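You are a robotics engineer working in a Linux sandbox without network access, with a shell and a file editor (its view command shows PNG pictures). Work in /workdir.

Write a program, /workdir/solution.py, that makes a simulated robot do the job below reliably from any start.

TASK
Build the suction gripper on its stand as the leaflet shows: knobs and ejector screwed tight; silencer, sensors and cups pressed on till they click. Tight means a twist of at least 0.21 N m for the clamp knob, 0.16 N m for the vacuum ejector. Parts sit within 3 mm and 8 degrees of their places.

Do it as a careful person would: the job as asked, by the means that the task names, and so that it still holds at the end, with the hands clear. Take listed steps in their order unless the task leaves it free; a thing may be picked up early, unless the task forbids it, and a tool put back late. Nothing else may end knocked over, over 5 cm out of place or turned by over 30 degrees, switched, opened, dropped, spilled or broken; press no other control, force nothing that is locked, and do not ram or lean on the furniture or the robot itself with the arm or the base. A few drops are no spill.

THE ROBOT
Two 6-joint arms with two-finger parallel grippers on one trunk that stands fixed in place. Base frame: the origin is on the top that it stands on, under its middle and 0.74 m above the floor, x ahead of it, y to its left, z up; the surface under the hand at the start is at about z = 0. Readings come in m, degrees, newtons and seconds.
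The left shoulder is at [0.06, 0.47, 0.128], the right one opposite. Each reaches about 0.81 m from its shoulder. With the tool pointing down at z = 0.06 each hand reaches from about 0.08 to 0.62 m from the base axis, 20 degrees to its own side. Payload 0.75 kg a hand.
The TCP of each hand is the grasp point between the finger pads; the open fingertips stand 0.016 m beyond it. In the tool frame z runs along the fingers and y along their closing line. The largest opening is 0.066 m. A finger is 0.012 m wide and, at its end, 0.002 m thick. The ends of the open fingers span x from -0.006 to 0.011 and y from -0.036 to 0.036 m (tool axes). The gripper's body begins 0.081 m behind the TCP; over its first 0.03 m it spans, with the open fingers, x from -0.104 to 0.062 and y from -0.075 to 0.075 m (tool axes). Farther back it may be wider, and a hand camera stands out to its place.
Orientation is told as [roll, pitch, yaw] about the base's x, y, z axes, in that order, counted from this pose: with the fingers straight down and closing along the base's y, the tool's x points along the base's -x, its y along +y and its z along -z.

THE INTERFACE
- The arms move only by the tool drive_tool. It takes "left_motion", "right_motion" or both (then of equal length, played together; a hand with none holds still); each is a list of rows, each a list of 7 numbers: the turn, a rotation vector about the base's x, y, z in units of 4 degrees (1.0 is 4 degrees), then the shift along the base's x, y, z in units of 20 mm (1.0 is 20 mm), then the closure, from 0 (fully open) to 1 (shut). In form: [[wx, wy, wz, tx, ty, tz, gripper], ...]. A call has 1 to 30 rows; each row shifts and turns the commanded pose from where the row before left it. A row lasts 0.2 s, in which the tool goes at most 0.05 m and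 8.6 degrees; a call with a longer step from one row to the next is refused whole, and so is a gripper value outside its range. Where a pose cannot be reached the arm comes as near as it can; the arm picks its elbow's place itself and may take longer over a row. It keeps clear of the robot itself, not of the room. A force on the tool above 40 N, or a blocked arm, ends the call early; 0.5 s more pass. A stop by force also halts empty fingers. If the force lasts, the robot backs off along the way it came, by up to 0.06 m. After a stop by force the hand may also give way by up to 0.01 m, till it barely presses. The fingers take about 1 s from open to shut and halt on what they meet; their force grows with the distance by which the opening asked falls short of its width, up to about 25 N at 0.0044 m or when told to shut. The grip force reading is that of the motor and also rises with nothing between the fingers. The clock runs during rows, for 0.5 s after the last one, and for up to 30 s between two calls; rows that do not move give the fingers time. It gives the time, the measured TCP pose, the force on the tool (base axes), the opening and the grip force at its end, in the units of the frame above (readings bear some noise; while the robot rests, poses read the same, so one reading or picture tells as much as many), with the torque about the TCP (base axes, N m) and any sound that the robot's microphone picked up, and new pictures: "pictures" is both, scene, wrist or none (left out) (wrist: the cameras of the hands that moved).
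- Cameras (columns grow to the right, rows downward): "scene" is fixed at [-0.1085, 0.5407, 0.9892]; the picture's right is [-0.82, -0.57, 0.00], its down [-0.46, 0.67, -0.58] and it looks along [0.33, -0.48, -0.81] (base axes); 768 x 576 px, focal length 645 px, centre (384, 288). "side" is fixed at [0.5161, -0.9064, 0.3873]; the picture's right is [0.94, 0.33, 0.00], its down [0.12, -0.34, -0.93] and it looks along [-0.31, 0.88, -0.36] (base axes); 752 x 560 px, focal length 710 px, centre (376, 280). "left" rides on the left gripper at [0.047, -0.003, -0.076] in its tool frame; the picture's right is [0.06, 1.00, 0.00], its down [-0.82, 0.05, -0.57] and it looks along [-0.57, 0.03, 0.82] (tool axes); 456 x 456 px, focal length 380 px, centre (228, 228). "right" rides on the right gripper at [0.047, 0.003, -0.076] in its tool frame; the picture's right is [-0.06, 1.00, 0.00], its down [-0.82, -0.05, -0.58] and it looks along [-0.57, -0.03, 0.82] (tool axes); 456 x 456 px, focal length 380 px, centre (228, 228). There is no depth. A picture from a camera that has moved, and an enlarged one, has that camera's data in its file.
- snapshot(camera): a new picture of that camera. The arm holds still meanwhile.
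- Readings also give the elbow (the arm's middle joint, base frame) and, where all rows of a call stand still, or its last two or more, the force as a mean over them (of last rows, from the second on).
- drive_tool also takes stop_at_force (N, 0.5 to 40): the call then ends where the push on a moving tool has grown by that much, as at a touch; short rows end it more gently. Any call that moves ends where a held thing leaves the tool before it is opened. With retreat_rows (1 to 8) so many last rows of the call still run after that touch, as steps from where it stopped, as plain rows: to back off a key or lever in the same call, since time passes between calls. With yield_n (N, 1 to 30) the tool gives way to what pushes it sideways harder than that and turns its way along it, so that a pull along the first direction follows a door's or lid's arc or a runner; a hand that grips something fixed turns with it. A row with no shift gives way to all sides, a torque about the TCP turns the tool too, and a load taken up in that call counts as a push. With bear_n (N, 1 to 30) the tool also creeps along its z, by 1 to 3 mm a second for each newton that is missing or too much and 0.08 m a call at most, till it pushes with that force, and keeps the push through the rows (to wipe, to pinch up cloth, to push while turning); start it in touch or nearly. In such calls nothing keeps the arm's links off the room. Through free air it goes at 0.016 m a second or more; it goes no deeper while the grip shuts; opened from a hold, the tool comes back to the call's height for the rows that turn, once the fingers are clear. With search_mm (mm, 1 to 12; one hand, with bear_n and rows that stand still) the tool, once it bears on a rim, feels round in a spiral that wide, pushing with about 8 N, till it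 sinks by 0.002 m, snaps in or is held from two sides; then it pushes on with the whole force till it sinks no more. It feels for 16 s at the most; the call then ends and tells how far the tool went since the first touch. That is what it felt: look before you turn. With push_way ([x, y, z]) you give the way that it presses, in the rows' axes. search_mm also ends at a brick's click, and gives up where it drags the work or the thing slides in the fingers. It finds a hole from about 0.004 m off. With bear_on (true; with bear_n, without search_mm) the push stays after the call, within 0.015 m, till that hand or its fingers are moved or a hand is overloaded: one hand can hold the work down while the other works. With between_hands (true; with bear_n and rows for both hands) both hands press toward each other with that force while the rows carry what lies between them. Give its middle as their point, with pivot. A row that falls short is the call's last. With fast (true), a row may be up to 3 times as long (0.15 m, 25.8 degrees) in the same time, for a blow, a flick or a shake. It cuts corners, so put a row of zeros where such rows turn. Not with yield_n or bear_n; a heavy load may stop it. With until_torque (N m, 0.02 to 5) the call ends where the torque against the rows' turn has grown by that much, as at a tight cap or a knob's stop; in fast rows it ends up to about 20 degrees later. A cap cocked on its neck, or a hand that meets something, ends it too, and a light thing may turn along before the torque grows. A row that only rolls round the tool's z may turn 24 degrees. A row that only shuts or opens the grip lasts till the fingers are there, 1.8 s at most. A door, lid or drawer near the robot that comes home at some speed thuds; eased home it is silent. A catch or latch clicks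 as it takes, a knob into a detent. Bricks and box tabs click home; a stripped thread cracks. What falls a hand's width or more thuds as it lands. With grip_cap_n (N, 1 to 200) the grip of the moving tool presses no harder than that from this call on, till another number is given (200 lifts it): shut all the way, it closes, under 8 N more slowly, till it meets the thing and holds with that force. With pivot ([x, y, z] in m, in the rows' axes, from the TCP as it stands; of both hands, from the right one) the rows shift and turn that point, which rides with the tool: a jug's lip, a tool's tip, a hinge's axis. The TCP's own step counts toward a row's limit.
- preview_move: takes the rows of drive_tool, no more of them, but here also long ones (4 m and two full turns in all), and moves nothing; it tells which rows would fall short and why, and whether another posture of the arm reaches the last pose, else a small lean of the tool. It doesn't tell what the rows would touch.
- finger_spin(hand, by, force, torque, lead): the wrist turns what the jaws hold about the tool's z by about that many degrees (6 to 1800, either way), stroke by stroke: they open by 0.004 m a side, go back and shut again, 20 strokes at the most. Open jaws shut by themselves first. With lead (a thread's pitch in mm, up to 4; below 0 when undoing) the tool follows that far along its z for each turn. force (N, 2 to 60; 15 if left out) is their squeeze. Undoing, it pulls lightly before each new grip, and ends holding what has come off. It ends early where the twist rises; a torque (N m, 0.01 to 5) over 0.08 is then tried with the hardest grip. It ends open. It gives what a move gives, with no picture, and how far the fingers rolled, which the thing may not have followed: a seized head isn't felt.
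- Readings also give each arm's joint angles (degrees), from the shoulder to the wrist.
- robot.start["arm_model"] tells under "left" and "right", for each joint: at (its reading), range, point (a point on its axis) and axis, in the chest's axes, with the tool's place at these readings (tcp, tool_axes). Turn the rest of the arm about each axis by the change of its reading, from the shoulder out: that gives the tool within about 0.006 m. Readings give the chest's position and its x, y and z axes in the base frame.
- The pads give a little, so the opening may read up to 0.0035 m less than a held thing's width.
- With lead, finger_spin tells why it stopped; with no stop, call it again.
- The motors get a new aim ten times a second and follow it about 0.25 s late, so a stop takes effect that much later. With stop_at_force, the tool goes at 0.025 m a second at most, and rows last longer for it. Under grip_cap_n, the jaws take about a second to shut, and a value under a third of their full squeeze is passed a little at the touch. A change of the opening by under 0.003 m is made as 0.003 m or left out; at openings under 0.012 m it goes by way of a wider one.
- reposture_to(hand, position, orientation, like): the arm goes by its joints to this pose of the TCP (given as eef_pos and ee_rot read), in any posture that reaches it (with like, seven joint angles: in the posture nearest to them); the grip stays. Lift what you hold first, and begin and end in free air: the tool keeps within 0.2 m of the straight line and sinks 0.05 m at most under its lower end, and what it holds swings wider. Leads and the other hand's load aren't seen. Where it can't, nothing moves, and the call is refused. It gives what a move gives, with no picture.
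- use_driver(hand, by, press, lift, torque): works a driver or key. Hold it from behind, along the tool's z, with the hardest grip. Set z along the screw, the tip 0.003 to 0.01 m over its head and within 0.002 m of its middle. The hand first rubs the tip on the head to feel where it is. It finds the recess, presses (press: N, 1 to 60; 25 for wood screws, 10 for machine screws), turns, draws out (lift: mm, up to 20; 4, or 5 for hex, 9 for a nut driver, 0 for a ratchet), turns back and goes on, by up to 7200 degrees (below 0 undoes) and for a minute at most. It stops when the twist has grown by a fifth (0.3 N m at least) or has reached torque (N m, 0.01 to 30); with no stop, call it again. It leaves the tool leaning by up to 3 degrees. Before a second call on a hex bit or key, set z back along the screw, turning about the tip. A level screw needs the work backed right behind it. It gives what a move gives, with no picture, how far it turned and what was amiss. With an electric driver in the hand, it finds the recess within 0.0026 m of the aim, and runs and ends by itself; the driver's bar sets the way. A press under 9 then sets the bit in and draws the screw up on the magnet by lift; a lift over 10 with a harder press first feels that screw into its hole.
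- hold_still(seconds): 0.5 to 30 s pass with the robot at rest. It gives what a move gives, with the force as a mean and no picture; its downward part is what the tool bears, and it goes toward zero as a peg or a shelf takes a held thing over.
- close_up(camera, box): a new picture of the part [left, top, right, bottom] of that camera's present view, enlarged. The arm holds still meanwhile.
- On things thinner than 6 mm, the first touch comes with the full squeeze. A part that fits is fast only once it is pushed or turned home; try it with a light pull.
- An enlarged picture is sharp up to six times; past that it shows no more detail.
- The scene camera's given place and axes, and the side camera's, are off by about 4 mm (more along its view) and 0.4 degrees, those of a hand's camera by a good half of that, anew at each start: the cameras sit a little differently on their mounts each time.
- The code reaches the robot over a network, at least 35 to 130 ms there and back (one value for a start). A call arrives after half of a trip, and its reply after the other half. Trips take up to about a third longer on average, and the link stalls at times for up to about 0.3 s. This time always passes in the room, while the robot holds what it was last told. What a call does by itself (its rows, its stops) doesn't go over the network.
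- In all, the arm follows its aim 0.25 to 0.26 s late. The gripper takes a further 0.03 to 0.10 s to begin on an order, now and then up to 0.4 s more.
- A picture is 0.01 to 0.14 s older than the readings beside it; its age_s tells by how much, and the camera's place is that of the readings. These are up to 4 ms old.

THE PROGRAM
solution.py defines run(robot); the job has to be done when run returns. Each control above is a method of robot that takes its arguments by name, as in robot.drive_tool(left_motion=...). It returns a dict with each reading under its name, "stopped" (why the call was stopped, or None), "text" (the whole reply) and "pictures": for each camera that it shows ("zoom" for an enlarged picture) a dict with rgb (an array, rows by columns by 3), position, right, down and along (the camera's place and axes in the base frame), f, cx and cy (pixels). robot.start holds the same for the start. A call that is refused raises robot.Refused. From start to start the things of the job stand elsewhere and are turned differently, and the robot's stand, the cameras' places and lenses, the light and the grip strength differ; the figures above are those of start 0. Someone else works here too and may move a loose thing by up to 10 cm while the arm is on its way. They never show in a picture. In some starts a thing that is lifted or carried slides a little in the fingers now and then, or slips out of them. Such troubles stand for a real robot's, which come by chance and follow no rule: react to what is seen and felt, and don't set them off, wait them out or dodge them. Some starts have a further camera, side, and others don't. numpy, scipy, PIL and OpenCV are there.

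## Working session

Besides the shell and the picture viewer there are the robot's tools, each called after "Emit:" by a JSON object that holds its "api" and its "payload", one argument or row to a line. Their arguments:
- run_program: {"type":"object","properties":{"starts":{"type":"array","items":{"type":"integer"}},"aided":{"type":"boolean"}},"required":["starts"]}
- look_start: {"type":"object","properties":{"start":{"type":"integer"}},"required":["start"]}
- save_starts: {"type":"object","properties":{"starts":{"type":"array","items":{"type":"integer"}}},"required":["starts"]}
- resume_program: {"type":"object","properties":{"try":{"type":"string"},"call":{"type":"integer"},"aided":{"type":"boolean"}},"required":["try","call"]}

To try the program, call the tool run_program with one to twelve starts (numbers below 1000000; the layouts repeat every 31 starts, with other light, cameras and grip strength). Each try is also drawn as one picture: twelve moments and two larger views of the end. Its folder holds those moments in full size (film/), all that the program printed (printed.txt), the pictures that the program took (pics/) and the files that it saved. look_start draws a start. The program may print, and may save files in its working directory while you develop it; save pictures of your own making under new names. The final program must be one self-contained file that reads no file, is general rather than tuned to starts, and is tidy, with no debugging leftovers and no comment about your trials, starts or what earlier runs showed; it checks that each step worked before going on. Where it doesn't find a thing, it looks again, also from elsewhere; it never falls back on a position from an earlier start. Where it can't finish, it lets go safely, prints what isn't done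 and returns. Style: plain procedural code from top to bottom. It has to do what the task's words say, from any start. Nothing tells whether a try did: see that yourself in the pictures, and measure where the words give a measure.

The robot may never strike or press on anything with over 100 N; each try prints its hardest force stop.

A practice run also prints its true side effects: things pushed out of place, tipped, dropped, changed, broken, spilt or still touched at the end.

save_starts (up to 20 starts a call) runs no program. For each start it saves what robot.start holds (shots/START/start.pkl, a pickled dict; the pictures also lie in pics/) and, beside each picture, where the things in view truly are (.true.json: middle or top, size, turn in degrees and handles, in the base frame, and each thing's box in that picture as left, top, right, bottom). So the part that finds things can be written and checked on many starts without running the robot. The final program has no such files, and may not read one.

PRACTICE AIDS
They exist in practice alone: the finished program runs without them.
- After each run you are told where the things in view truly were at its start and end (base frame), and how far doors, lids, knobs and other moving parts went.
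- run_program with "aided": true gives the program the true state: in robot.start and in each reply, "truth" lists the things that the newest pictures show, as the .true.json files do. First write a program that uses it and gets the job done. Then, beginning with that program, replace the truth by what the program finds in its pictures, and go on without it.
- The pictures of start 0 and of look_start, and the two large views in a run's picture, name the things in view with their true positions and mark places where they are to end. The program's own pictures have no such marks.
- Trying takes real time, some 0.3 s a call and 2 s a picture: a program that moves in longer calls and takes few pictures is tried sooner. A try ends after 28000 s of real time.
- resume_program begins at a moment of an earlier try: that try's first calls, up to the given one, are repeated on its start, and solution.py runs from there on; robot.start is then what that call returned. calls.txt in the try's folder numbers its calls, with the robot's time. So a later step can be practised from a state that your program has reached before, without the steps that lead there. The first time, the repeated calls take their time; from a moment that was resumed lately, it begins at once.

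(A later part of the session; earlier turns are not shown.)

```bash
cd /workdir && cat src/g_move.py src/h_look.py dev/hook.py dev/exp3.py dev/build.sh
```

```text
# ---------------------------------------------------------------- moving the arms

OPEN = 0.066
SLACK = np.array([0.14, 0.70, 0.45, 0.22, 0.22, 0.22]) * DEG    # how far each joint trails its command, by friction


def call(name, **arguments):
    reply = getattr(S["robot"], name)(**arguments)
    if "left_eef_pos" in reply:
        S["reply"] = reply
        for side in SIDES:
            q = inverse(side, read_pose(reply, side))
            S["q"][side] = S["q"][side] if q is None else q
        update_hands()
    return reply


def update_hands():
    S["at"] = {side: forward(side, S["q"][side] + S["offsets"][side]) for side in SIDES}


def opening(side):
    return S["reply"][side + "_grip_width"]


def row(A, B, side):
    return [float(v) for v in (*rotvec(B[:3, :3] @ A[:3, :3].T) / (4 * DEG), *(B[:3, 3] - A[:3, 3]) / 0.02,
                               S["closure"][side])]


def rows_to(A, B, side):
    n = int(max(np.linalg.norm(B[:3, 3] - A[:3, 3]) / 0.049, np.linalg.norm(rotvec(B @ inv(A))) / (8.5 * DEG))) + 1
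    return [row(between(A, B, i / n), between(A, B, (i + 1) / n), side) for i in range(n)]


def follow(side, path, rest=0, **options):
    """Drive along true joint angles, leading each joint by what its friction takes."""
    begin = S["q"][side]
    lead = S["lead"][side].copy()
    rows, before, aim = [], begin, forward(side, begin + SLACK * lead)
    for q in path:
        q = q - S["offsets"][side]
        lead = np.clip(lead + (q - before) / (0.06 * DEG + 0.06 * SLACK), -1, 1)
        ahead = forward(side, q + SLACK * lead)
        rows += rows_to(aim, ahead, side)
        before, aim = q, ahead
    rows += [row(aim, aim, side)] * rest
    pictures = options.pop("pictures", None)
    while rows:
        now, rows = (rows, []) if len(rows) <= 30 else (rows[:26], rows[26:])
        wanted = {"pictures": pictures} if pictures and not rows else {}
        reply = call("drive_tool", **{side + "_motion": now}, **options, **wanted)
        if reply["stopped"]:
            S["lead"][side] = np.zeros(6)
            return reply
    stuck = abs(S["q"][side] - begin) < 0.08 * DEG
    S["lead"][side] = np.where(stuck, np.clip(lead + (before - S["q"][side]) / SLACK, -1, 1), lead)
    return reply


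def eased(n):
    s = np.arange(1, n + 1) / n
    return 0.6 * s + 0.2 * (1 - np.cos(np.pi * s))


def swing(side, q0, q1):
    """An even path in joint space."""
    samples = [forward(side, q0 + s * (q1 - q0)) for s in np.linspace(0, 1, 5)]
    n = max(max(np.linalg.norm(b[:3, 3] - a[:3, 3]) / 0.036, np.linalg.norm(rotvec(b @ inv(a))) / (6.5 * DEG))
            for a, b in zip(samples, samples[1:]))
    return [q0 + s * (q1 - q0) for s in eased(int(4 * n) + 1)]


def line(side, A, B, pace=0.02):
    """Joint angles along a straight line, or None if some of it is out of reach."""
    n = int(max(np.linalg.norm(B[:3, 3] - A[:3, 3]) / pace, np.linalg.norm(rotvec(B @ inv(A))) / (5 * DEG))) + 1
    path = [inverse(side, between(A, B, s)) for s in eased(n)]
    return None if any(q is None for q in path) else path


def straight(side, T, pace=0.02, **options):
    path = line(side, S["at"][side], T, pace)
    if path is None:
        raise RuntimeError("a straight move is out of reach")
    return follow(side, path, **options)


def path_gap(space, side, path, width):
    held = S["held"][side]
    gap = 1.0
    for q in path:
        T = forward(side, q)
        gap = min(gap, body_gap(space, side, T, q), finger_gap(space, T, width), T[2, 3] - 0.016)
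        if held:
            points = apply(T @ held["in_hand"], KINDS[held["kind"]]["skin"])
            gap = min(gap, distance(space, points), points[:, 2].min())
        if gap < 0:
            break
    return gap


def raised(side, q, height, most=0.57):
    """The same wrist angles with the wrist at least so high, drawn in as far as that needs."""
    T = forward(side, q)
    out = (T[:3, 3] - HAND * T[:3, 2] - SHOULDER[side])
    rise = max(height - T[2, 3], 0)
    radius = np.hypot(*out[:2])
    inward = radius - np.clip(radius, 0.22, min(most, np.sqrt(max(0.585 ** 2 - (out[2] + rise) ** 2, 0.05))))
    up = inverse(side, shifted(T, rise * EZ - inward * unit(out * [1, 1, 0])))
    if up is None:
        return q
    up[3:] = np.where(abs(up[3:] - q[3:]) > 1, q[3:], up[3:])
    return np.clip(up, Q_LOW + S["offsets"][side] + 2 * DEG, Q_HIGH + S["offsets"][side] - 2 * DEG)


def route(side, goal, space):
    """The lowest way through free air to some joint angles."""
    here = S["q"][side] + S["offsets"][side]
    width = max(opening(side), OPEN * (1 - S["closure"][side]))
    wanted = min(0.018, 0.75 * min(path_gap(space, side, [q], width) for q in (here, goal)))
    ways = [[]]
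    for most in (0.57, 0.45, 0.33):
        for height in (0.11, 0.15, 0.19, 0.24):
            a, b = raised(side, here, height, most), raised(side, goal, height, most)
            ways += [[a], [b], [a, b], [a, np.r_[a[:3], b[3:]], b], [a, np.r_[b[:3], a[3:]], b]]
    best = None
    for vias in ways:
        stops = [here] + vias + [goal]
        path = [q for a, b in zip(stops, stops[1:]) if abs(a - b).max() > 1e-6 for q in swing(side, a, b)] or [goal]
        gap = path_gap(space, side, path, width)
        if gap >= wanted:
            return path
        if best is None or gap > best[0]:
            best = gap, path
    if best[0] < min(wanted, 0.004):
        raise RuntimeError("no clear way for the %s arm" % side)
    return best[1]


def travel(side, T, **options):
    held = S["held"][side]
    return follow(side, route(side, inverse(side, T), room([held])), **options)


def set_opening(side, width):
    S["closure"][side] = float(np.clip(1 - width / OPEN, 0, 1))


def grip(side, width, **options):
    set_opening(side, width)
    return call("drive_tool", **{side + "_motion": [[0, 0, 0, 0, 0, 0, S["closure"][side]]]}, **options)


def tool_pose(p, yaw=0.0, tilt=0.0):
    """Fingers down, then leant so that the camera's side comes down, then turned about the vertical."""
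    return pose(p, rot_z(yaw) @ rot_y(-tilt) @ DOWN)


def park(side):
    T = tool_pose(SHOULDER[side] + [0.27, 0.04 if side == "left" else -0.04, 0.14])
    if np.linalg.norm(S["at"][side][:3, 3] - T[:3, 3]) > 0.04:
        travel(side, T)


# ---------------------------------------------------------------- hand cameras and calibration

def camera_pose(picture):
    u, _, v = np.linalg.svd(np.c_[picture["right"], picture["down"], picture["along"]])
    return pose(picture["position"], u @ v)


def view_of(picture, T):
    tone, grain = tone_of(picture["rgb"])
    return {"T": T, "f": picture["f"], "c": np.array([picture["cx"], picture["cy"]]) - 0.5, "rgb": picture["rgb"],
            "tone": tone, "grain": grain, "free": np.ones(tone.shape[:2], np.uint8)}


def hand_view(side, picture, masked=True):
    """A hand camera's picture with the camera's true pose; the fingers are blanked out."""
    q = inverse(side, camera_pose(picture) @ inv(S["told_mount"][side]))
    tool = forward(side, q + S["offsets"][side])
    view = view_of(picture, tool @ S["mount"][side])
    view.update(side=side, q=q, tool=tool)
    for s in PAIR if masked else ():
        corners = project(view, apply(tool, finger_corners(opening(side), s)))[0]
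        hull = cv2.convexHull(np.clip(corners, -20000, 20000).round().astype(np.int32))
        cv2.fillConvexPoly(view["free"], hull, 0)
        cv2.polylines(view["free"], [hull], True, 0, 3 + int(picture["f"] / 130))
    return view


def snap(side):
    return hand_view(side, call("snapshot", camera=side)["pictures"][side])


def zoom(view, points, margin=14):
    """An enlarged picture of some points, from where the hand stands."""
    px = project(view, points)[0]
    size = view["free"].shape[0]
    half = np.clip((px.max(0) - px.min(0)).max() / 2 + margin, 55, size / 2)
    u, v = np.clip((px.max(0) + px.min(0)) / 2, half, size - half)
    box = [int(u - half), int(v - half), int(u - half) + int(2 * half), int(v - half) + int(2 * half)]
    return hand_view(view["side"], call("close_up", camera=view["side"], box=box)["pictures"]["zoom"])


def find_fingers(side, picture):
    """Where the camera sits, by the outline of the open fingers."""
    view = view_of(picture, S["mount"][side])
    model = finger_edges(opening(side))
    guess = slide(view, model, pose(), 36)[0][1]
    T, agree, _, _ = fit([view], model, guess, belief([0, 0, 0.016], 4, 0.05), reaches=(6, 5, 4, 3, 2, 1.2, 1.2))
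    if agree > 0.75:
        S["finger_marks"].append((side, apply(inv(view["T"]) @ T, [0.004, 0, 0.016])))


def calibrated(x):
    """The stand, the tray, the joint offsets and the camera mounts that a parameter vector stands for."""
    stand = pose((x[0], x[1], 0), rot_z(x[2]))
    out = {"stand": stand, "tray": stand @ pose((x[3], x[4], 0), rot_z(x[5])), "offsets": {}, "mount": {}}
    for side, p in zip(SIDES, (x[6:18], x[18:30])):
        told = S["told_mount"][side]
        out["offsets"][side] = p[:6]
        out["mount"][side] = pose(told[:3, 3] + p[6:9], turn(p[9:]) @ told[:3, :3])
    return out


def sighting_misfit(state, sighting):
    side, q, name, seen, root = sighting
    camera = forward(side, q + state["offsets"][side]) @ state["mount"][side]
    error = inv(seen) @ inv(camera) @ state[name]
    return root @ np.r_[error[:3, 3], cv2.Rodrigues(error[:3, :3])[0][:, 0]]


def calibrate():
    """Solve for the joint offsets, the camera mounts and the fixtures' places from all sightings so far."""
    arm = np.r_[np.array([1, 0.6, 0.6, 3, 3, 3]) * DEG, [3 * MM] * 3, [0.25 * DEG] * 3]
    doubt = np.r_[0.2, 0.2, 10 * DEG, 0.03, 0.03, 5 * DEG, arm, arm]
    usual = np.r_[0.3, 0, 0, 0.01, -0.3, np.zeros(25)]
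    x = S["x"]
    for _ in range(3):
        states = [calibrated(x + 1e-6 * e) for e in np.vstack([np.zeros(30), np.eye(30)])]
        H, g = np.diag(doubt ** -2), (usual - x) / doubt ** 2
        terms = [(s[0], lambda state, s=s: sighting_misfit(state, s)) for s in S["sightings"]]
        terms += [(side, lambda state, side=side, mark=mark:
                   (apply(state["mount"][side], mark) - [0.004, 0, 0.016]) / np.array([0.3, 0.3, 0.8]) / MM)
                  for side, mark in S["finger_marks"]]
        for side, misfit in terms:
            r, J = misfit(states[0]), np.zeros((30, 6))
            for k in [*range(6), *(range(6, 18) if side == "left" else range(18, 30))]:
                J[k, :len(r)] = (misfit(states[k + 1]) - r) / 1e-6
            weight = 1 / (1 + r @ r / 40) if len(S["sightings"]) > 4 else 1
            H += weight * J @ J.T
            g -= weight * J[:, :len(r)] @ r
        step = np.linalg.solve(H, g)
        x = x + step
        if abs(step).max() < 2e-4:
            break
    S.update(calibrated(x), x=x)
    update_hands()


def note_sighting(view, name, T, info):
    """Keep a fixture's pose as a camera saw it, with its weight in the fixture's own frame."""
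    axes = np.kron(np.eye(2), T[:3, :3])
    arm = apply(inv(T), view["T"][:3, 3])
    lever = np.eye(6)
    lever[:3, 3:] = np.cross(np.eye(3), arm)
    noise = lever @ np.diag(np.r_[[0.25 * MM] * 3, [0.06 * DEG] * 3] ** 2) @ lever.T
    root = np.linalg.cholesky(np.linalg.inv(6 * axes.T @ np.linalg.inv(info) @ axes + noise)).T
    S["sightings"].append((view["side"], view["q"], name, inv(view["T"]) @ T, root))


def search_fixture(view, model, T, radius, yaws, scales=(0,)):
    """A fixture's pose in a picture whose camera pose is only roughly known."""
    tries = []
    for yaw in yaws:
        for scale in scales:
            guess = shifted(T @ pose(R=rot_z(yaw * DEG)), scale * (T[:3, 3] - view["T"][:3, 3]))
            tries += slide(view, model, guess, radius, keep=2)
    tries.sort(key=lambda t: -t[0])
    fits = [fit([view], model, guess, belief(guess[:3, 3], 20, 6), reaches=(6, 5, 4, 3, 2, 1.2, 1.2))
            for _, guess in tries[:4]]
    return max(fits, key=lambda f: f[1]) if fits else (T, 0, 0, None)


def sight_fixtures(view):
    """Use a view for the calibration, if it shows the stand or the tray."""
    side = view["side"]
    known = sum(s[0] == side for s in S["sightings"])
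    found = False
    for name, model in (("stand", STAND), ("tray", TRAY)):
        if len(seen_edges(view, model, S[name])[0]) < 130 or (name == "tray" and not known):
            continue
        if known >= 3:
            T, agree, count, info = search_fixture(view, model, S[name], 14, (0,))
        else:
            T, agree, count, info = search_fixture(view, model, S[name], 50 if known else 150, (-8, -4, 0, 4, 8),
                                                   (-0.06, 0, 0.06))
        if agree > 0.58 and count > 110:
            note_sighting(view, name, T, info)
            found = True
    if found:
        calibrate()
        view["tool"] = forward(side, view["q"] + S["offsets"][side])
        view["T"] = view["tool"] @ S["mount"][side]
    return found


SWEET = unit(np.array([-0.33, 0, 1.0]))    # the line of sight just clear of the fingertips, in the tool's axes


def look_pose(side, point, distances, yaws, tilts, space):
    """The handiest tool pose that shows a point, or None."""
    here = S["q"][side] + S["offsets"][side]
    options = []
    for rank, far in enumerate(distances):
        for order, tilt in enumerate(tilts):
            for yaw in yaws:
                T = tool_pose((0, 0, 0), yaw, tilt)
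                T[:3, 3] = point - T[:3, :3] @ (S["mount"][side][:3, 3] + far * SWEET)
                q = reach(side, T)
                if q is not None:
                    options.append((rank + 0.7 * order + abs(q - here).max() + 0.3 * abs(q[5]), T, q))
    for _, T, q in sorted(options, key=lambda o: o[0]):
        if path_gap(space, side, [q], OPEN) > 0.015:
            return T
    return None


ALL_ROUND = np.arange(-180, 180, 20) * DEG


def look(side, point, distances=(0.17, 0.21, 0.26), yaws=ALL_ROUND, tilts=(0, 0.3, -0.3, 0.6)):
    """Go and take a picture of a point; None if the arm has no pose for that."""
    T = look_pose(side, np.asarray(point, float), distances, yaws, tilts, room([S["held"][side]]))
    if T is None:
        return None
    if not S["held"][side]:
        set_opening(side, OPEN)
    return hand_view(side, travel(side, T, rest=2, pictures="wrist")["pictures"][side])


def begin(robot):
    start = robot.start
    S.update(robot=robot, reply=start, parts=[], sightings=[], finger_marks=[],
             q={side: inverse(side, read_pose(start, side)) for side in SIDES},
             told_mount={side: inv(read_pose(start, side)) @ camera_pose(start["pictures"][side]) for side in SIDES},
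             lead={side: np.zeros(6) for side in SIDES}, closure=dict.fromkeys(SIDES, 0.0), held=dict.fromkeys(SIDES),
             x=np.r_[0.3, 0, 0, 0.01, -0.3, np.zeros(25)], leaflet=pose((0.6, 0, 0)))
    S.update(calibrated(S["x"]))
    update_hands()
    for side in SIDES:
        find_fingers(side, start["pictures"][side])
    calibrate()


def level_search(view, model, centre, radius):
    """The pose of a fixture that stands on the table, from a fixed camera."""
    tries = []
    for yaw in range(-12, 13, 4):
        tries += slide(view, model, pose((*centre, 0), rot_z(yaw * DEG)), radius, keep=2)
    tries.sort(key=lambda t: -t[0])
    fits = []
    for _, T in tries[:5]:
        p = on_level(view, project(view, T[:3, 3])[0], 0)[0]
        fits.append(fit([view], model, pose(p, T[:3, :3]), belief(p, (20, 20, 2), (0.3, 0.3, 6)),
                        reaches=(6, 5, 4, 3, 2, 1.2, 1.2)))
    return max(fits, key=lambda f: f[1]) if fits else (None, 0)


def scene_view():
    picture = call("snapshot", camera="scene")["pictures"]["scene"]
    return view_of(picture, camera_pose(picture))


def find_fixtures():
    view = scene_view()
    T, agree = level_search(view, STAND, (0.29, 0.03), 0.16 * view["f"] / np.linalg.norm(view["T"][:3, 3] - [0.3, 0, 0]))[:2]
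    if agree > 0.5:
        S["x"][:3] = T[0, 3], T[1, 3], rotvec(T)[2]
        S.update(calibrated(S["x"]))
    T, agree = level_search(view, LEAFLET, S["stand"][:2, 3] + [0.2, 0], 80)[:2]
    S["leaflet"] = T if agree > 0.5 else shifted(S["stand"], [0.17, 0, 0])


def calibrate_arm(side):
    """Look at the stand from several sides until the arm's true pose is known."""
    toward = np.arctan2(*(S["stand"][:3, 3] - SHOULDER[side])[1::-1])
    out = 1 if side == "left" else -1
    for turned, tilt, far in ((0, 0, 0.28), (60, -0.3, 0.24), (120, 0.2, 0.22), (40, 0.5, 0.2), (-20, 0.5, 0.2),
                              (-70, 0.2, 0.22), (-110, -0.3, 0.24), (-40, -0.3, 0.2)):
        yaws = toward + (turned * out + np.array([0, 15, -15, 30, -30])) * DEG
        view = look(side, apply(S["stand"], [0, 0.03 * out, 0.02]), (far, far + 0.04, far - 0.03), yaws,
                    (tilt, tilt + 0.2, tilt - 0.2))
        if view:
            find_fingers(side, {"rgb": view["rgb"], "f": view["f"], "cx": view["c"][0] + 0.5, "cy": view["c"][1] + 0.5})
            sight_fixtures(view)


# ---- development hooks (not part of the final program)
import pickle as _pk, os as _os, traceback as _tb
_LOG=open('log.pkl','wb'); _TXT=open('notes.txt','w'); _N=[0]; _call=call
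def note(*a):
    print('%4d %6.1f'%(_N[0],S['reply']['clock']),*[np.round(x,2).tolist() if isinstance(x,np.ndarray) else round(float(x),3) if isinstance(x,(float,np.floating)) else x for x in a],file=_TXT,flush=True)
def _state(): return {k:v for k,v in S.items() if k not in('robot','reply','views')}
def call(name,**k):
    r=_call(name,**k); _N[0]+=1
    if 'truth' in r and r['truth']: S['truth']=r['truth']
    _pk.dump(('call',_N[0],name,k,{a:b for a,b in r.items() if a!='pictures'},{s:S['at'][s] for s in SIDES},{s:S['lead'][s].copy() for s in SIDES}),_LOG); _LOG.flush()
    if r.get('stopped'): note('STOPPED',name,r['stopped'])
    for key in r:
        if 'sound' in key or 'heard' in key: note('SOUND',name,key,r[key])
    return r
_hv=hand_view
def hand_view(side,picture,masked=True):
    v=_hv(side,picture,masked); v['n']=_N[0]
    _pk.dump(('view',_N[0],{k:v[k] for k in('T','f','c','side','q','tool')},opening(side),np.array(picture['position']),[{a:b for a,b in p.items()} for p in S['parts']],{k:S[k] for k in('stand','tray','leaflet')}),_LOG); _LOG.flush()
    return v
_follow=follow
def follow(side,path,rest=0,**o):
    r=_follow(side,path,rest,**o)
    _pk.dump(('follow',_N[0],side,np.array(path),S['q'][side]+S['offsets'][side],bool(S['held'][side])),_LOG)
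    return r
def checkpoint(): _pk.dump((_state(),_N[0]),open('cp_%d.pkl'%_N[0],'wb')); note('checkpoint')
def restore(robot,path):
    st,n=_pk.load(open(path,'rb')); S.update(st); S['robot']=robot; S['reply']=robot.start; _N[0]=n
KINDS={}
def run(robot):
    begin(robot)
    truth=robot.start['truth']; pickle_truth=truth
    for side in SIDES: park(side)
    find_fixtures(); note('stand',S['stand'][:2,3]*1000,'leaflet',S['leaflet'][:2,3]*1000)
    things={}
    for t in (truth if isinstance(truth,list) else [x for v in truth.values() for x in v]): things[(t['name'],tuple(t['centre']))]=t
    for side in SIDES:
        calibrate_arm(side); note(side,len(S['sightings']),S['offsets'][side]/DEG,S['x'][:6]*1000,[round(float(np.linalg.norm(sighting_misfit(S,s))),1) for s in S['sightings']])
        if side=='right':
            for yaw,tilt in((0,0),(1.2,.3),(-1.2,.3),(2.2,0)):
                v=look(side,S['tray'][:3,3],(.22,.26),yaw+np.array([0,.3,-.3]),(tilt,0))
                if v: note('tray',sight_fixtures(v))
        done={}
        for t in things.values():
            c=np.array(t['centre']); key=(t['name'],t['tilt']//30)
            if (c[1]>.05)!=(side=='left') or key in done or (side=='left' and t['name'] not in('tool spine','cross arm','clamp knob')): continue
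            if np.hypot(*(c-SHOULDER[side])[:2])<.2: continue
            done[key]=1; size=max(t['size']); toward=np.arctan2(*(c-SHOULDER[side])[1::-1])
            for yaw,tilt in((-1.5,.5),(0,0),(1.5,.55)):
                v=look(side,c,(.14+size*.5,.18+size*.5),toward+yaw+np.array([0,.3,-.3,.6,-.6]),(tilt,tilt-.2,0))
                if v is None: continue
                z=zoom(v,c+size*.5*np.vstack([np.eye(3),-np.eye(3)])*[1,1,min(1,.04/size)]); note('part',t['name'],c*1000,t['tilt'],t['yaw'])
        if side=='right' and 'EXTRA' in globals():
            for c in EXTRA:
                c=np.array(c); toward=np.arctan2(*(c-SHOULDER[side])[1::-1])
                if np.linalg.norm(S['stand'][:2,3]-[.322,-.041])>.01: continue
                for yaw,tilt in((-1.5,.5),(-.6,.3),(.5,.4),(1.5,.55)):
                    v=look(side,c,(.16,.2),toward+yaw+np.array([0,.3,-.3,.6,-.6]),(tilt,tilt-.2,0))
                    if v: zoom(v,c+.02*np.vstack([np.eye(3),-np.eye(3)])); note('part','silencer',c*1000,90,0)
        park(side)
    note(S['offsets']['left']/DEG,S['offsets']['right']/DEG,S['x'][:6]*1000,[round(float(np.linalg.norm(sighting_misfit(S,s))),1) for s in S['sightings']])
    checkpoint()
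EXTRA=[(.337,.015,.021)]
#!/bin/bash
cd /workdir; cat src/[a-y]_*.py dev/hook.py "$@" > solution.py; python3 -m py_compile solution.py && date
```

```bash
cd /workdir && cat shots/1/pics/000_scene.true.json | head -c 2500; echo; ls shots/1 shots/1/pics; cat tmp/table.txt | head -60; cat dev/dims.py dev/lib.py dev/mont.py dev/util.py
```

```text
{"time_s": 0.0, "things": [{"name": "tool spine", "centre": [0.089, 0.173, 0.023], "size": [0.216, 0.03, 0.046], "yaw": -112.0, "tilt": 0, "foot_top_z": [0.0, 0.046], "box": [374, 432, 541, 505]}, {"name": "cross arm", "centre": [0.395, 0.141, 0.025], "size": [0.026, 0.146, 0.051], "yaw": 56.0, "tilt": 0, "foot_top_z": [0.0, 0.051], "box": [322, 302, 345, 382]}, {"name": "stem spring", "centre": [0.267, -0.187, 0.013], "size": [0.018, 0.017, 0.026], "yaw": -131.0, "tilt": 0, "foot_top_z": [0.0, 0.026], "box": [530, 292, 543, 310]}, {"name": "stem spring", "centre": [0.377, -0.208, 0.013], "size": [0.018, 0.017, 0.026], "yaw": -179.0, "tilt": 0, "foot_top_z": [0.0, 0.026], "box": [491, 261, 502, 278]}, {"name": "cross arm", "centre": [0.232, 0.324, 0.025], "size": [0.026, 0.146, 0.051], "yaw": -2.0, "tilt": 0, "foot_top_z": [0.0, 0.051], "box": [286, 419, 349, 483]}, {"name": "stem spring", "centre": [0.316, -0.309, 0.027], "size": [0.018, 0.017, 0.026], "yaw": 126.0, "tilt": 0, "foot_top_z": [0.014, 0.04], "box": [555, 249, 567, 266]}, {"name": "stem spring", "centre": [0.319, -0.489, 0.013], "size": [0.018, 0.017, 0.026], "yaw": 55.0, "tilt": 0, "foot_top_z": [0.0, 0.026], "box": [613, 223, 624, 239]}, {"name": "clamp knob", "centre": [0.25, 0.128, 0.01], "size": [0.03, 0.03, 0.02], "yaw": -150.0, "tilt": 0, "foot_top_z": [0.0, 0.02], "box": [392, 379, 412, 399]}, {"name": "pan sensor", "centre": [0.312, -0.203, 0.008], "size":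 [0.016, 0.016, 0.053], "yaw": -22.0, "tilt": 90, "foot_top_z": [0.0, 0.016], "box": [513, 278, 533, 301]}, {"name": "suction cup", "centre": [0.27, -0.082, 0.024], "size": [0.035, 0.035, 0.024], "yaw": -98.0, "tilt": 0, "foot_top_z": [0.012, 0.036], "box": [482, 306, 504, 328]}, {"name": "suction cup", "centre": [0.36, -0.08, 0.024], "size": [0.035, 0.035, 0.024], "yaw": -27.0, "tilt": 0, "foot_top_z": [0.012, 0.036], "box": [441, 283, 463, 299]}, {"name": "clamp knob", "centre": [0.296, 0.254, 0.01], "size": [0.03, 0.03, 0.02], "yaw": 83.0, "tilt": 0, "foot_top_z": [0.0, 0.02], "box": [301, 400, 321, 422]}, {"name": "pan sensor", "centre": [0.535, -0.447, 0.008], "size": [0.016, 0.016, 0.053], "yaw": -26.0, "tilt": 90, "foot_top_z": [0.0, 0.016], "box": [512, 192, 527, 209]}, {"name": "suction cup", "centre": [0.446, -0.395, 0.012], "size": [0.035, 0.035, 0.024], "yaw": -2.0, "tilt": 0, "foot_top_z": [0.0, 0.024], "box": [527, 213, 545, 230]}, {"name": "suction cup", "centre": [0.509, -0.31, 0.012], "size": [0.035, 0.035, 0.024], 
shots/1:
pics
start.pkl

shots/1/pics:
000_left.json
000_left.png
000_left.true.json
000_right.json
000_right.png
000_right.true.json
000_scene.json
000_scene.png
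000_scene.true.json
000_side.json
000_side.png
000_side.true.json
0 16 ['scene', 'right', 'left', 'side'] [-0.1085  0.5407  0.9892] [0.3488, 0.0483, 0.2304] [0.3631, -0.3375, 0.2625]
     clamp knob 0.374 0.234 0.010 t0 | 0.105 0.101 0.010 t0
     cross arm 0.438 0.339 0.025 t0 | 0.234 0.439 0.025 t0
     pan sensor 0.065 -0.161 0.008 t90 | 0.143 -0.024 0.008 t90
     stem spring 0.388 0.004 0.013 t0 | 0.369 -0.130 0.008 t90 | 0.266 -0.211 0.027 t0 | 0.418 -0.190 0.013 t0
     suction cup 0.436 -0.275 0.012 t0 | 0.385 -0.440 0.012 t0 | 0.126 -0.357 0.012 t0 | 0.285 -0.145 0.013 t59
     tool spine 0.195 0.279 0.023 t0
     vacuum ejector 0.232 -0.436 0.014 t90
1 16 ['scene', 'right', 'left', 'side'] [-0.3617  0.6822  0.7447] [0.3961, 0.4696, 0.2642] [0.2696, -0.3553, 0.2702]
     clamp knob 0.250 0.128 0.010 t0 | 0.296 0.254 0.010 t0
     cross arm 0.395 0.141 0.025 t0 | 0.232 0.324 0.025 t0
     pan sensor 0.312 -0.203 0.008 t90 | 0.535 -0.447 0.008 t90
     stem spring 0.267 -0.187 0.013 t0 | 0.377 -0.208 0.013 t0 | 0.316 -0.309 0.027 t0 | 0.319 -0.489 0.013 t0
     suction cup 0.270 -0.082 0.024 t0 | 0.360 -0.080 0.024 t0 | 0.446 -0.395 0.012 t0 | 0.509 -0.310 0.012 t0
     tool spine 0.089 0.173 0.023 t0
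     vacuum ejector 0.178 -0.320 0.014 t90
2 16 ['scene', 'right', 'left', 'side'] [-0.2445  0.4469  0.9074] [0.3387, 0.0977, 0.2308] [0.3217, -0.1447, 0.2648]
     clamp knob 0.359 0.174 0.010 t0 | 0.332 0.318 0.010 t0
     cross arm 0.068 0.257 0.025 t0 | 0.234 0.198 0.025 t0
     pan sensor 0.353 -0.123 0.008 t90 | 0.382 -0.040 0.008 t90
     stem spring 0.389 -0.282 0.013 t0 | 0.191 -0.465 0.013 t0 | 0.295 -0.143 0.008 t90 | 0.175 -0.129 0.013 t0
     suction cup 0.257 0.059 0.024 t0 | 0.457 -0.316 0.012 t0 | 0.301 -0.464 0.012 t0 | 0.296 -0.235 0.026 t0
     tool spine 0.403 0.414 0.023 t0
     vacuum ejector 0.148 -0.008 0.014 t90
3 16 ['scene', 'right', 'left', 'side'] [-0.1136  0.4695  0.9738] [0.3405, 0.0906, 0.231] [0.3468, -0.2321, 0.2329]
     clamp knob 0.457 0.169 0.010 t0 | 0.484 0.258 0.010 t0
     cross arm 0.179 0.358 0.025 t0 | 0.371 0.289 0.025 t0
     pan sensor 0.159 -0.029 0.008 t90 | 0.439 -0.219 0.008 t90
     stem spring 0.346 0.098 0.025 t0 | 0.317 -0.006 0.025 t0 | 0.433 -0.366 0.013 t0 | 0.216 -0.168 0.013 t0
     suction cup 0.192 -0.238 0.012 t0 | 0.382 -0.426 0.012 t180 | 0.162 -0.165 0.012 t0 | 0.224 -0.355 0.012 t0
     tool spine 0.099 0.212 0.023 t0
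     vacuum ejector 0.472 0.108 0.014 t90
4 16 ['scene', 'right', 'left', 'side'] [ 0.6257 -0.5043  0.7994] [0.2779, 0.0753, 0.2716] [0.3047, -0.1778, 0.258]
     clamp knob 0.459 0.287 0.010 t0 | 0.344 0.530 0.010 t0
     cross arm 0.356 0.445 0.025 t0 | 0.306 0.289 0.025 t0
     pan sensor 0.391 -0.052 0.008 t90 | 0.454 -0.107 0.008 t90
     stem spring 0.430 -0.295 0.013 t0 | 0.450 -0.220 0.013 t0 | 0.393 0.080 0.013 t0 | 0.390 -0.233 0.013 t0
     suction cup 0.287 -0.232 0.026 t0 | 0.157 -0.342 0.012 t0 | 0.260 0.064 0.024 t3 | 0.251 -0.008 0.024 t0
     tool spine 0.141 0.166 0.023 t0
     vacuum ejector 0.432 0.164 0.014 t90
5 16 ['scene', 'right', 'left', 'side'] [-0.1687  0.4713  0.8883] [0.3498, 0.0467, 0.2308] [0.3178, -0.2704, 0.2632]
     clamp knob 0.181 0.313 0.010 t0 | 0.483 -0.070 0.010 t0
     cross arm 0.345 0.189 0.025 t0 | 0.145 -0.040 0.025 t0
     pan sensor 0.219 -0.241 0.008 t90 | 0.443 -0.257 0.008 t90
     stem spring 0.418 -0.204 0.013 t0 | 0.383 -0.211 0.013 t0 | 0.462 -0.369 0.013 t0 | 0.178 -0.185 0.013 t0
     suction cup 0.180 -0.300 0.012 t0 | 0.349 -0.330 0.026 t0 | 0.186 -0.437 0.012 t0 | 0.376 -0.508 0.012 t0
     tool spine 0.369 0.338 0.023 t0
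     vacuum ejector 0.222 -0.119 0.014 t90
6 16 ['scene', 'right', 'left', 'side'] [-0.2637  0.4663  0.972 ] [0.287, 0.0246, 0.2306] [0.3541, -0.2199, 0.2321]
     clamp knob 0.489 0.417 0.010 t0 | 0.517 0.329 0.010 t0
     cross arm 0.233 0.307 0.025 t0 | 0.377 0.326 0.025 t0
     pan sensor 0.463 -0.129 0.008 t90 | 0.363 -0.060 0.008 t90
     stem spring 0.397 -0.180 0.013 t0 | 0.308 -0.256 0.027 t0 | 0.299 -0.477 0.013 t0 | 0.409 -0.357 0.013 t0
     suction cup 0.261 0.059 0.024 t0 | 0.110 -0.236 0.012 t0 | 0.431 -0.307 0.012 t0 | 0.369 -0.106 0.012 t0
     tool spine 0.070 0.211 0.023 t0
     vacuum ejector 0.242 -0.031 0.026 t90
7 16 ['scene', 'right', 'left', 'side'] [-0.2158  0.6258  0.8297] [0.2884, 0.0044, 0.23] [0.3735, -0.3405, 0.2552]
     clamp knob 0.315 0.517 0.010 t0 | 0.155 0.107 0.010 t0
     cross arm 0.546 0.351 0.025 t0 | 0.402 0.429 0.025 t0
     pan sensor 0.380 -0.108 0.008 t90 | 0.194 -0.305 0.008 t90
from lib import *
def dimfit(build,par,fixed,obs,rounds=4,prior=(20,6),reach=(2.5,1.5,1.2,1.2,1.2,1.2),sd=1.0):
    """obs: list of [view_fn, T, others]"""
    par=dict(par); names=[k for k in par if k not in fixed]; p0=np.array([par[k] for k in names],float)
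    for it in range(rounds):
        M=build(par); Ms=[build({**par,k:par[k]+1e-3}) for k in names]
        A=np.eye(len(names))/sd**2; b=-(np.array([par[k] for k in names])-p0)/sd**2; ag=[]
        for o in obs:
            v=o[0](); pr=belief(o[1][:3,3],*prior); oth=o[2] if len(o)>2 else ()
            o[1],a,_,_=fit([v],M,o[1],pr,oth,reaches=(reach[it],reach[it])); T=o[1]; ag.append(a)
            eye=apply(inv(T),v['T'][:3,3]); step=3*np.linalg.norm(eye)/v['f']
            P,al=outline(M,eye,step); Q=[outline(m,eye,step)[0] for m in Ms]
            if any(q.shape!=P.shape for q in Q): continue
            k=in_sight(v,project(v,apply(T,P))[0])&~hidden(M,eye,P)
            for other,place in oth:
                back=inv(place); k&=~hidden(other,apply(back,v['T'][:3,3]),apply(back@T,P),.7*MM)
            if k.sum()<10: continue
            px,n=edge_normals(v,T,P[k],al[k]); off,st=find_edges(v,px,n,reach[it])
            w=st/(1+(off/(.7*reach[it]))**2)**2
            Jp=np.array([((project(v,apply(T,q[k]))[0]-px)*n).sum(1)/1e-3 for q in Q]).T
            Jx=np.array([((project(v,apply(nudged(T,T[:3,3],1e-6*e),P[k]))[0]-px)*n).sum(1)/1e-6 for e in np.eye(6)]).T
            Hx=Jx.T@(Jx*w[:,None])+pr[1]; B=Jp.T@(Jx*w[:,None]); K=B@np.linalg.inv(Hx)
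            A+=Jp.T@(Jp*w[:,None])-K@B.T; b+=Jp.T@(w*off)-K@(Jx.T@(w*off))
        d=np.linalg.solve(A,b)
        for k,x in zip(names,d): par[k]=float(par[k]+x)
    s=np.sqrt(np.diag(np.linalg.inv(A)))
    print('agree %.2f'%np.mean(ag),', '.join('%s=%.2f%s'%(k,par[k],'?' if e>.15 else '') for k,e in zip(names,s)))
    return par
from util import *
for _f in sorted(glob.glob('/workdir/src/[a-c]_*.py')): exec(open(_f).read())
def mkview(p):
    R=np.c_[p['right'],p['down'],p['along']]; u,_,v=np.linalg.svd(R)
    t,g=tone_of(p['rgb'])
    return dict(T=pose(p['position'],u@v),f=p['f'],c=np.array([p['cx'],p['cy']])-.5,rgb=p['rgb'],tone=t,grain=g,free=np.ones(p['rgb'].shape[:2],np.uint8))
def draw(view,items,scale=2,others=()):
    im=cv2.resize(view['rgb'][:,:,::-1],None,fx=scale,fy=scale,interpolation=cv2.INTER_CUBIC)
    for m,T,col in items:
        P,_=seen_edges(view,m,T,others,gap=3)
        if len(P):
            for u in (project(view,apply(T,P))[0]+.5)*scale-.5: cv2.circle(im,(int(round(u[0])),int(round(u[1]))),1 if scale>1.4 else 0,col,-1)
    return im
def crude_mask(view):
    m=view['free']
    cv2.fillPoly(m,[np.array([[-5,165],[110,135],[132,150],[130,200],[50,456],[-5,456]]),np.array([[461,165],[340,125],[340,190],[420,456],[461,456]])],0)
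import sys,cv2,numpy as np
def mont(files,cols,out,scale=1.0,labels=None):
    ims=[cv2.imread(f) if isinstance(f,str) else f for f in files]
    ims=[i if i is not None else np.zeros((50,50,3),np.uint8) for i in ims]
    if scale!=1: ims=[cv2.resize(i,None,fx=scale,fy=scale,interpolation=cv2.INTER_AREA if scale<1 else cv2.INTER_CUBIC) for i in ims]
    h=max(i.shape[0] for i in ims);w=max(i.shape[1] for i in ims)
    rows=(len(ims)+cols-1)//cols
    M=np.zeros((rows*h,cols*w,3),np.uint8)
    for k,i in enumerate(ims):
        r,c=divmod(k,cols);M[r*h:r*h+i.shape[0],c*w:c*w+i.shape[1]]=i
        if labels is not None: cv2.putText(M,str(labels[k]),(c*w+4,r*h+16),0,0.55,(0,255,255),2)
    cv2.imwrite(out,M)
if __name__=='__main__':
    fs=sys.argv[4:]
    mont(fs,int(sys.argv[2]),sys.argv[1],float(sys.argv[3]),[f.split('/')[-1][:-4] for f in fs])
import json,cv2,numpy as np,pickle,glob,sys,os
sys.path.insert(0,'/workdir/dev')
from mont import mont
np.set_printoptions(precision=4,suppress=True,linewidth=170)
def load(path):
    p=json.load(open(path[:-4]+'.json'))
    for k in('position','right','down','along'): p[k]=np.array(p[k])
    p['rgb']=cv2.imread(path)[:,:,::-1].copy()
    return p
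def ray(p,u,v): return p['along']+p['right']*(u-p['cx'])/p['f']+p['down']*(v-p['cy'])/p['f']
def onz(p,u,v,z):
    d=ray(p,u,v); return p['position']+d*(z-p['position'][2])/d[2]
def height(p,u,v,xy):
    d=ray(p,u,v); t=np.dot(np.array(xy[:2])-p['position'][:2],d[:2])/np.dot(d[:2],d[:2]); return p['position'][2]+t*d[2]
```

Emit:
{"api": "run_program", "payload": {
  "starts": [1,7],
  "aided": true
}}

```text
start 1: the program ran to its end; ended at 161 s after 70 calls; force stops 0; side effects: none; picture: runs/006_start1/film.png
truly, at the start (base frame, m): tool spine middle [0.089, 0.173, 0.023], turned -112.0 degrees; cross arm middle [0.395, 0.141, 0.025], turned 56.0 degrees; stem spring middle [0.267, -0.187, 0.013], turned -131.0 degrees; stem spring middle [0.377, -0.208, 0.013], turned -179.0 degrees; cross arm middle [0.232, 0.324, 0.025], turned -2.0 degrees; stem spring middle [0.316, -0.309, 0.027], turned 126.0 degrees; stem spring middle [0.319, -0.489, 0.013], turned 55.0 degrees; clamp knob middle [0.25, 0.128, 0.01], turned -150.0 degrees; pan sensor middle [0.312, -0.203, 0.008], turned -22.0 degrees; suction cup middle [0.27, -0.082, 0.024], turned -98.0 degrees; suction cup middle [0.36, -0.08, 0.024], turned -27.0 degrees; clamp knob middle [0.296, 0.254, 0.01], turned 83.0 degrees; pan sensor middle [0.535, -0.447, 0.008], turned -26.0 degrees; suction cup middle [0.446, -0.395, 0.012], turned -2.0 degrees; suction cup middle [0.509, -0.31, 0.012], turned 165.0 degrees; vacuum ejector middle [0.178, -0.32, 0.014], turned -137.0 degrees
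truly, at the end (base frame, m): tool spine middle [0.089, 0.173, 0.023], turned -112.0 degrees; cross arm middle [0.395, 0.141, 0.025], turned 56.0 degrees; stem spring middle [0.267, -0.187, 0.013], turned -131.0 degrees; stem spring middle [0.377, -0.208, 0.013], turned -179.0 degrees; cross arm middle [0.232, 0.324, 0.025], turned -2.0 degrees; stem spring middle [0.316, -0.309, 0.027], turned 126.0 degrees; stem spring middle [0.319, -0.489, 0.013], turned 55.0 degrees; clamp knob middle [0.25, 0.128, 0.01], turned -150.0 degrees; pan sensor middle [0.312, -0.203, 0.008], turned -22.0 degrees; suction cup middle [0.27, -0.082, 0.024], turned -98.0 degrees; suction cup middle [0.36, -0.08, 0.024], turned -27.0 degrees; clamp knob middle [0.296, 0.254, 0.01], turned 83.0 degrees; pan sensor middle [0.535, -0.447, 0.008], turned -26.0 degrees; suction cup middle [0.446, -0.395, 0.012], turned -2.0 degrees; suction cup middle [0.509, -0.31, 0.012], turned 165.0 degrees; vacuum ejector middle [0.178, -0.32, 0.014], turned -137.0 degrees

start 7: the program ran to its end; ended at 168 s after 71 calls; force stops 0; side effects: none; picture: runs/006_start7/film.png
truly, at the start (base frame, m): tool spine middle [0.225, 0.241, 0.023], turned -173.0 degrees; cross arm middle [0.546, 0.351, 0.025], turned 91.0 degrees; stem spring middle [0.163, -0.082, 0.013], turned -147.0 degrees; stem spring middle [0.282, -0.202, 0.027], turned 60.0 degrees; cross arm middle [0.402, 0.429, 0.025], turned -1.0 degrees; stem spring middle [0.203, -0.149, 0.013], turned 92.0 degrees; stem spring middle [0.31, -0.102, 0.013], turned 71.0 degrees; clamp knob middle [0.315, 0.517, 0.01], turned 6.0 degrees; pan sensor middle [0.38, -0.108, 0.008], turned 174.0 degrees; suction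 cup middle [0.295, -0.418, 0.012], turned 51.0 degrees; suction cup middle [0.439, -0.166, 0.013], turned -172.0 degrees; clamp knob middle [0.155, 0.107, 0.01], turned 136.0 degrees; pan sensor middle [0.194, -0.305, 0.008], turned 134.0 degrees; suction cup middle [0.188, -0.028, 0.012], turned 77.0 degrees; suction cup middle [0.322, -0.255, 0.026], turned -70.0 degrees; vacuum ejector middle [0.266, 0.08, 0.026], turned 21.0 degrees
truly, at the end (base frame, m): tool spine middle [0.225, 0.241, 0.023], turned -173.0 degrees; cross arm middle [0.546, 0.351, 0.025], turned 91.0 degrees; stem spring middle [0.163, -0.082, 0.013], turned -147.0 degrees; stem spring middle [0.282, -0.202, 0.027], turned 60.0 degrees; cross arm middle [0.402, 0.429, 0.025], turned -1.0 degrees; stem spring middle [0.203, -0.149, 0.013], turned 92.0 degrees; stem spring middle [0.31, -0.102, 0.013], turned 71.0 degrees; clamp knob middle [0.315, 0.517, 0.01], turned 6.0 degrees; pan sensor middle [0.38, -0.108, 0.008], turned 174.0 degrees; suction cup middle [0.295, -0.418, 0.012], turned 51.0 degrees; suction cup middle [0.439, -0.166, 0.013], turned -172.0 degrees; clamp knob middle [0.155, 0.107, 0.01], turned 136.0 degrees; pan sensor middle [0.194, -0.305, 0.008], turned 134.0 degrees; suction cup middle [0.188, -0.028, 0.012], turned 77.0 degrees; suction cup middle [0.322, -0.255, 0.026], turned -70.0 degrees; vacuum ejector middle [0.266, 0.08, 0.026], turned 21.0 degrees
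```

```bash
cd /workdir && cat runs/006_start1/notes.txt; cat runs/006_start7/notes.txt; ls runs/006_start1/pics | grep png | tr '\n' ' '; cat runs/006_start1/printed.txt | head
```

```text
   3    2.8 stand [314.74, -38.83] leaflet [500.96, -12.31]
  11   26.8 left 10 [-0.0, -0.12, -0.1, 0.27, -1.66, 1.34] [326.93, -38.38, 4.67, 10.56, -299.12, 1.72] [0.9, 0.7, 0.8, 1.3, 0.7, 0.6, 1.0, 1.8, 1.0, 1.5]
  13   30.1 part tool spine [89.0, 173.0, 23.0] 0 -112.0
  15   33.7 part tool spine [89.0, 173.0, 23.0] 0 -112.0
  17   37.8 part tool spine [89.0, 173.0, 23.0] 0 -112.0
  19   42.6 part cross arm [395.0, 141.0, 25.0] 0 56.0
  21   44.8 part cross arm [395.0, 141.0, 25.0] 0 56.0
  23   49.0 part cross arm [395.0, 141.0, 25.0] 0 56.0
  25   54.7 part clamp knob [250.0, 128.0, 10.0] 0 -150.0
  27   56.9 part clamp knob [250.0, 128.0, 10.0] 0 -150.0
  29   61.1 part clamp knob [250.0, 128.0, 10.0] 0 -150.0
  38   87.3 right 18 [-0.87, -0.06, 0.3, 1.14, 0.22, -3.75] [321.34, -41.28, -5.65, 10.55, -299.12, 1.7] [0.8, 0.7, 0.8, 1.3, 0.8, 0.6, 1.0, 1.8, 1.0, 1.5, 1.1, 0.9, 0.9, 1.3, 1.0, 1.0, 1.0, 1.5]
  39   92.0 tray True
  40   94.5 tray True
  41   99.0 tray True
  42  105.3 tray True
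  44  110.2 part stem spring [267.0, -187.0, 13.0] 0 -131.0
  46  112.4 part stem spring [267.0, -187.0, 13.0] 0 -131.0
  48  116.6 part stem spring [267.0, -187.0, 13.0] 0 -131.0
  50  122.0 part pan sensor [312.0, -203.0, 8.0] 90 -22.0
  52  124.3 part pan sensor [312.0, -203.0, 8.0] 90 -22.0
  54  128.5 part pan sensor [312.0, -203.0, 8.0] 90 -22.0
  57  137.9 part suction cup [270.0, -82.0, 24.0] 0 -98.0
  59  140.1 part suction cup [270.0, -82.0, 24.0] 0 -98.0
  61  144.4 part suction cup [270.0, -82.0, 24.0] 0 -98.0
  63  149.4 part silencer [337.0, 15.0, 21.0] 90 0
  65  150.8 part silencer [337.0, 15.0, 21.0] 90 0
  67  153.4 part silencer [337.0, 15.0, 21.0] 90 0
  69  156.5 part silencer [337.0, 15.0, 21.0] 90 0
  70  161.1 [-0.71, -0.13, -0.09, 0.27, -1.66, 1.43] [-0.83, -0.11, 0.36, 1.2, 0.28, -3.52] [320.63, -41.58, -8.9, 10.11, -300.05, 1.36] [1.0, 0.7, 0.8, 1.3, 0.6, 1.0, 1.0, 2.1, 1.0, 1.4, 0.9, 0.7, 1.0, 1.5, 1.9, 0.9, 1.5, 2.0, 1.4, 2.5, 2.1, 1.4, 2.8]
  70  161.1 checkpoint
   3    6.2 stand [315.65, 58.64] leaflet [494.6, 70.78]
  11   28.5 left 9 [0.0, -0.15, -0.05, -4.11, 0.73, -0.76] [308.93, 52.12, -20.22, 10.26, -298.59, 1.77] [0.7, 1.2, 0.9, 1.7, 0.6, 0.6, 2.1, 0.5, 1.2]
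  13   31.6 part tool spine [225.0, 241.0, 23.0] 0 -173.0
  15   34.2 part tool spine [225.0, 241.0, 23.0] 0 -173.0
  17   38.3 part tool spine [225.0, 241.0, 23.0] 0 -173.0
  19   43.3 part cross arm [546.0, 351.0, 25.0] 0 91.0
  21   47.0 part cross arm [546.0, 351.0, 25.0] 0 91.0
  23   49.8 part cross arm [546.0, 351.0, 25.0] 0 91.0
  25   54.7 part clamp knob [315.0, 517.0, 10.0] 0 6.0
  27   56.9 part clamp knob [315.0, 517.0, 10.0] 0 6.0
  29   61.0 part clamp knob [315.0, 517.0, 10.0] 0 6.0
  36   85.7 right 15 [-1.9, -0.28, -0.36, 5.48, -0.93, -0.76] [326.76, 64.23, 9.78, 10.65, -298.54, 1.89] [1.0, 1.2, 1.5, 2.5, 2.2, 1.5, 2.2, 1.0, 1.6, 1.6, 3.9, 3.4, 3.4, 2.5, 2.1]
  37   92.0 tray True
  38   94.5 tray True
  39   99.0 tray True
  40  105.1 tray True
  42  109.4 part stem spring [163.0, -82.0, 13.0] 0 -147.0
  44  111.7 part stem spring [163.0, -82.0, 13.0] 0 -147.0
  46  115.9 part stem spring [163.0, -82.0, 13.0] 0 -147.0
  48  121.6 part pan sensor [380.0, -108.0, 8.0] 90 174.0
  50  124.0 part pan sensor [380.0, -108.0, 8.0] 90 174.0
  52  128.3 part pan sensor [380.0, -108.0, 8.0] 90 174.0
  54  134.5 part suction cup [295.0, -418.0, 12.0] 0 51.0
  56  136.7 part suction cup [295.0, -418.0, 12.0] 0 51.0
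  58  140.8 part suction cup [295.0, -418.0, 12.0] 0 51.0
  60  145.2 part suction cup [439.0, -166.0, 13.0] 59 -172.0
  62  147.7 part suction cup [439.0, -166.0, 13.0] 59 -172.0
  64  151.9 part suction cup [439.0, -166.0, 13.0] 59 -172.0
  66  156.4 part suction cup [188.0, -28.0, 12.0] 180 77.0
  68  158.6 part suction cup [188.0, -28.0, 12.0] 180 77.0
  70  162.9 part suction cup [188.0, -28.0, 12.0] 180 77.0
  71  168.1 [2.38, -0.36, 0.25, -4.06, 0.61, 0.51] [-1.76, -0.65, 0.23, 5.54, -1.16, -0.01] [325.11, 63.67, -0.93, 9.0, -300.5, -2.64] [1.7, 1.7, 2.0, 3.4, 3.3, 2.1, 3.6, 1.1, 1.8, 1.4, 5.8, 2.7, 3.0, 2.6, 4.4, 2.5, 4.0, 4.4, 1.1, 4.3]
  71  168.1 checkpoint
000_left.png 000_right.png 000_scene.png 000_side.png 003_scene.png 004_left.png 005_left.png 007_left.png 008_left.png 009_left.png 011_left.png 012_left.png 014_left.png 015_left.png 017_zoom.png 018_left.png 019_zoom.png 020_left.png 022_zoom.png 023_left.png 024_zoom.png 025_left.png 027_zoom.png 028_left.png 029_zoom.png 030_left.png 032_zoom.png 033_left.png 034_zoom.png 035_left.png 037_zoom.png 039_right.png 041_right.png 042_right.png 044_right.png 045_right.png 047_right.png 048_right.png 050_right.png 051_right.png 053_right.png 054_right.png 056_right.png 058_right.png 059_zoom.png 060_right.png 062_zoom.png 063_right.png 064_zoom.png 065_right.png 067_zoom.png 068_right.png 069_zoom.png 070_right.png 072_zoom.png 074_right.png 076_zoom.png 077_right.png 078_zoom.png 079_right.png 080_zoom.png 081_right.png 083_zoom.png 084_right.png 085_zoom.png 086_right.png 087_zoom.png 088_right.png 089_zoom.png 
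```

View /workdir/runs/006_start1/film.png

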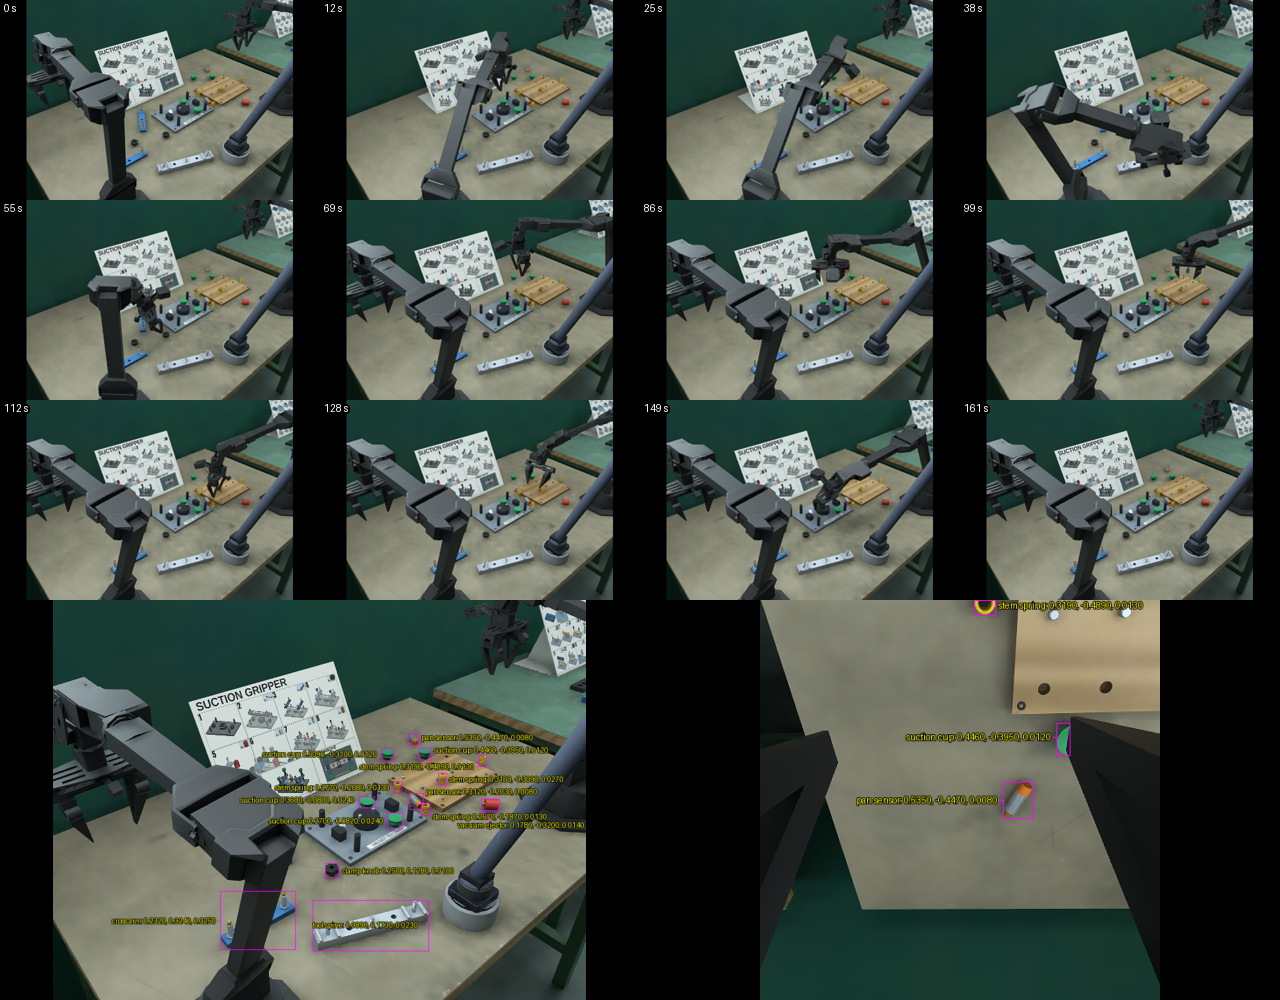

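```bash
cd /workdir && python3 dev/mont.py tmp/m1.png 3 1.0 $(ls runs/006_start1/pics/*zoom.png | head -9) && python3 dev/mont.py tmp/m2.png 4 0.85 $(ls runs/006_start1/pics/*zoom.png | tail -13) && python3 dev/mont.py tmp/m3.png 3 0.85 $(ls runs/006_start7/pics/*zoom.png | tail -9)
```

```text
(no output)
```

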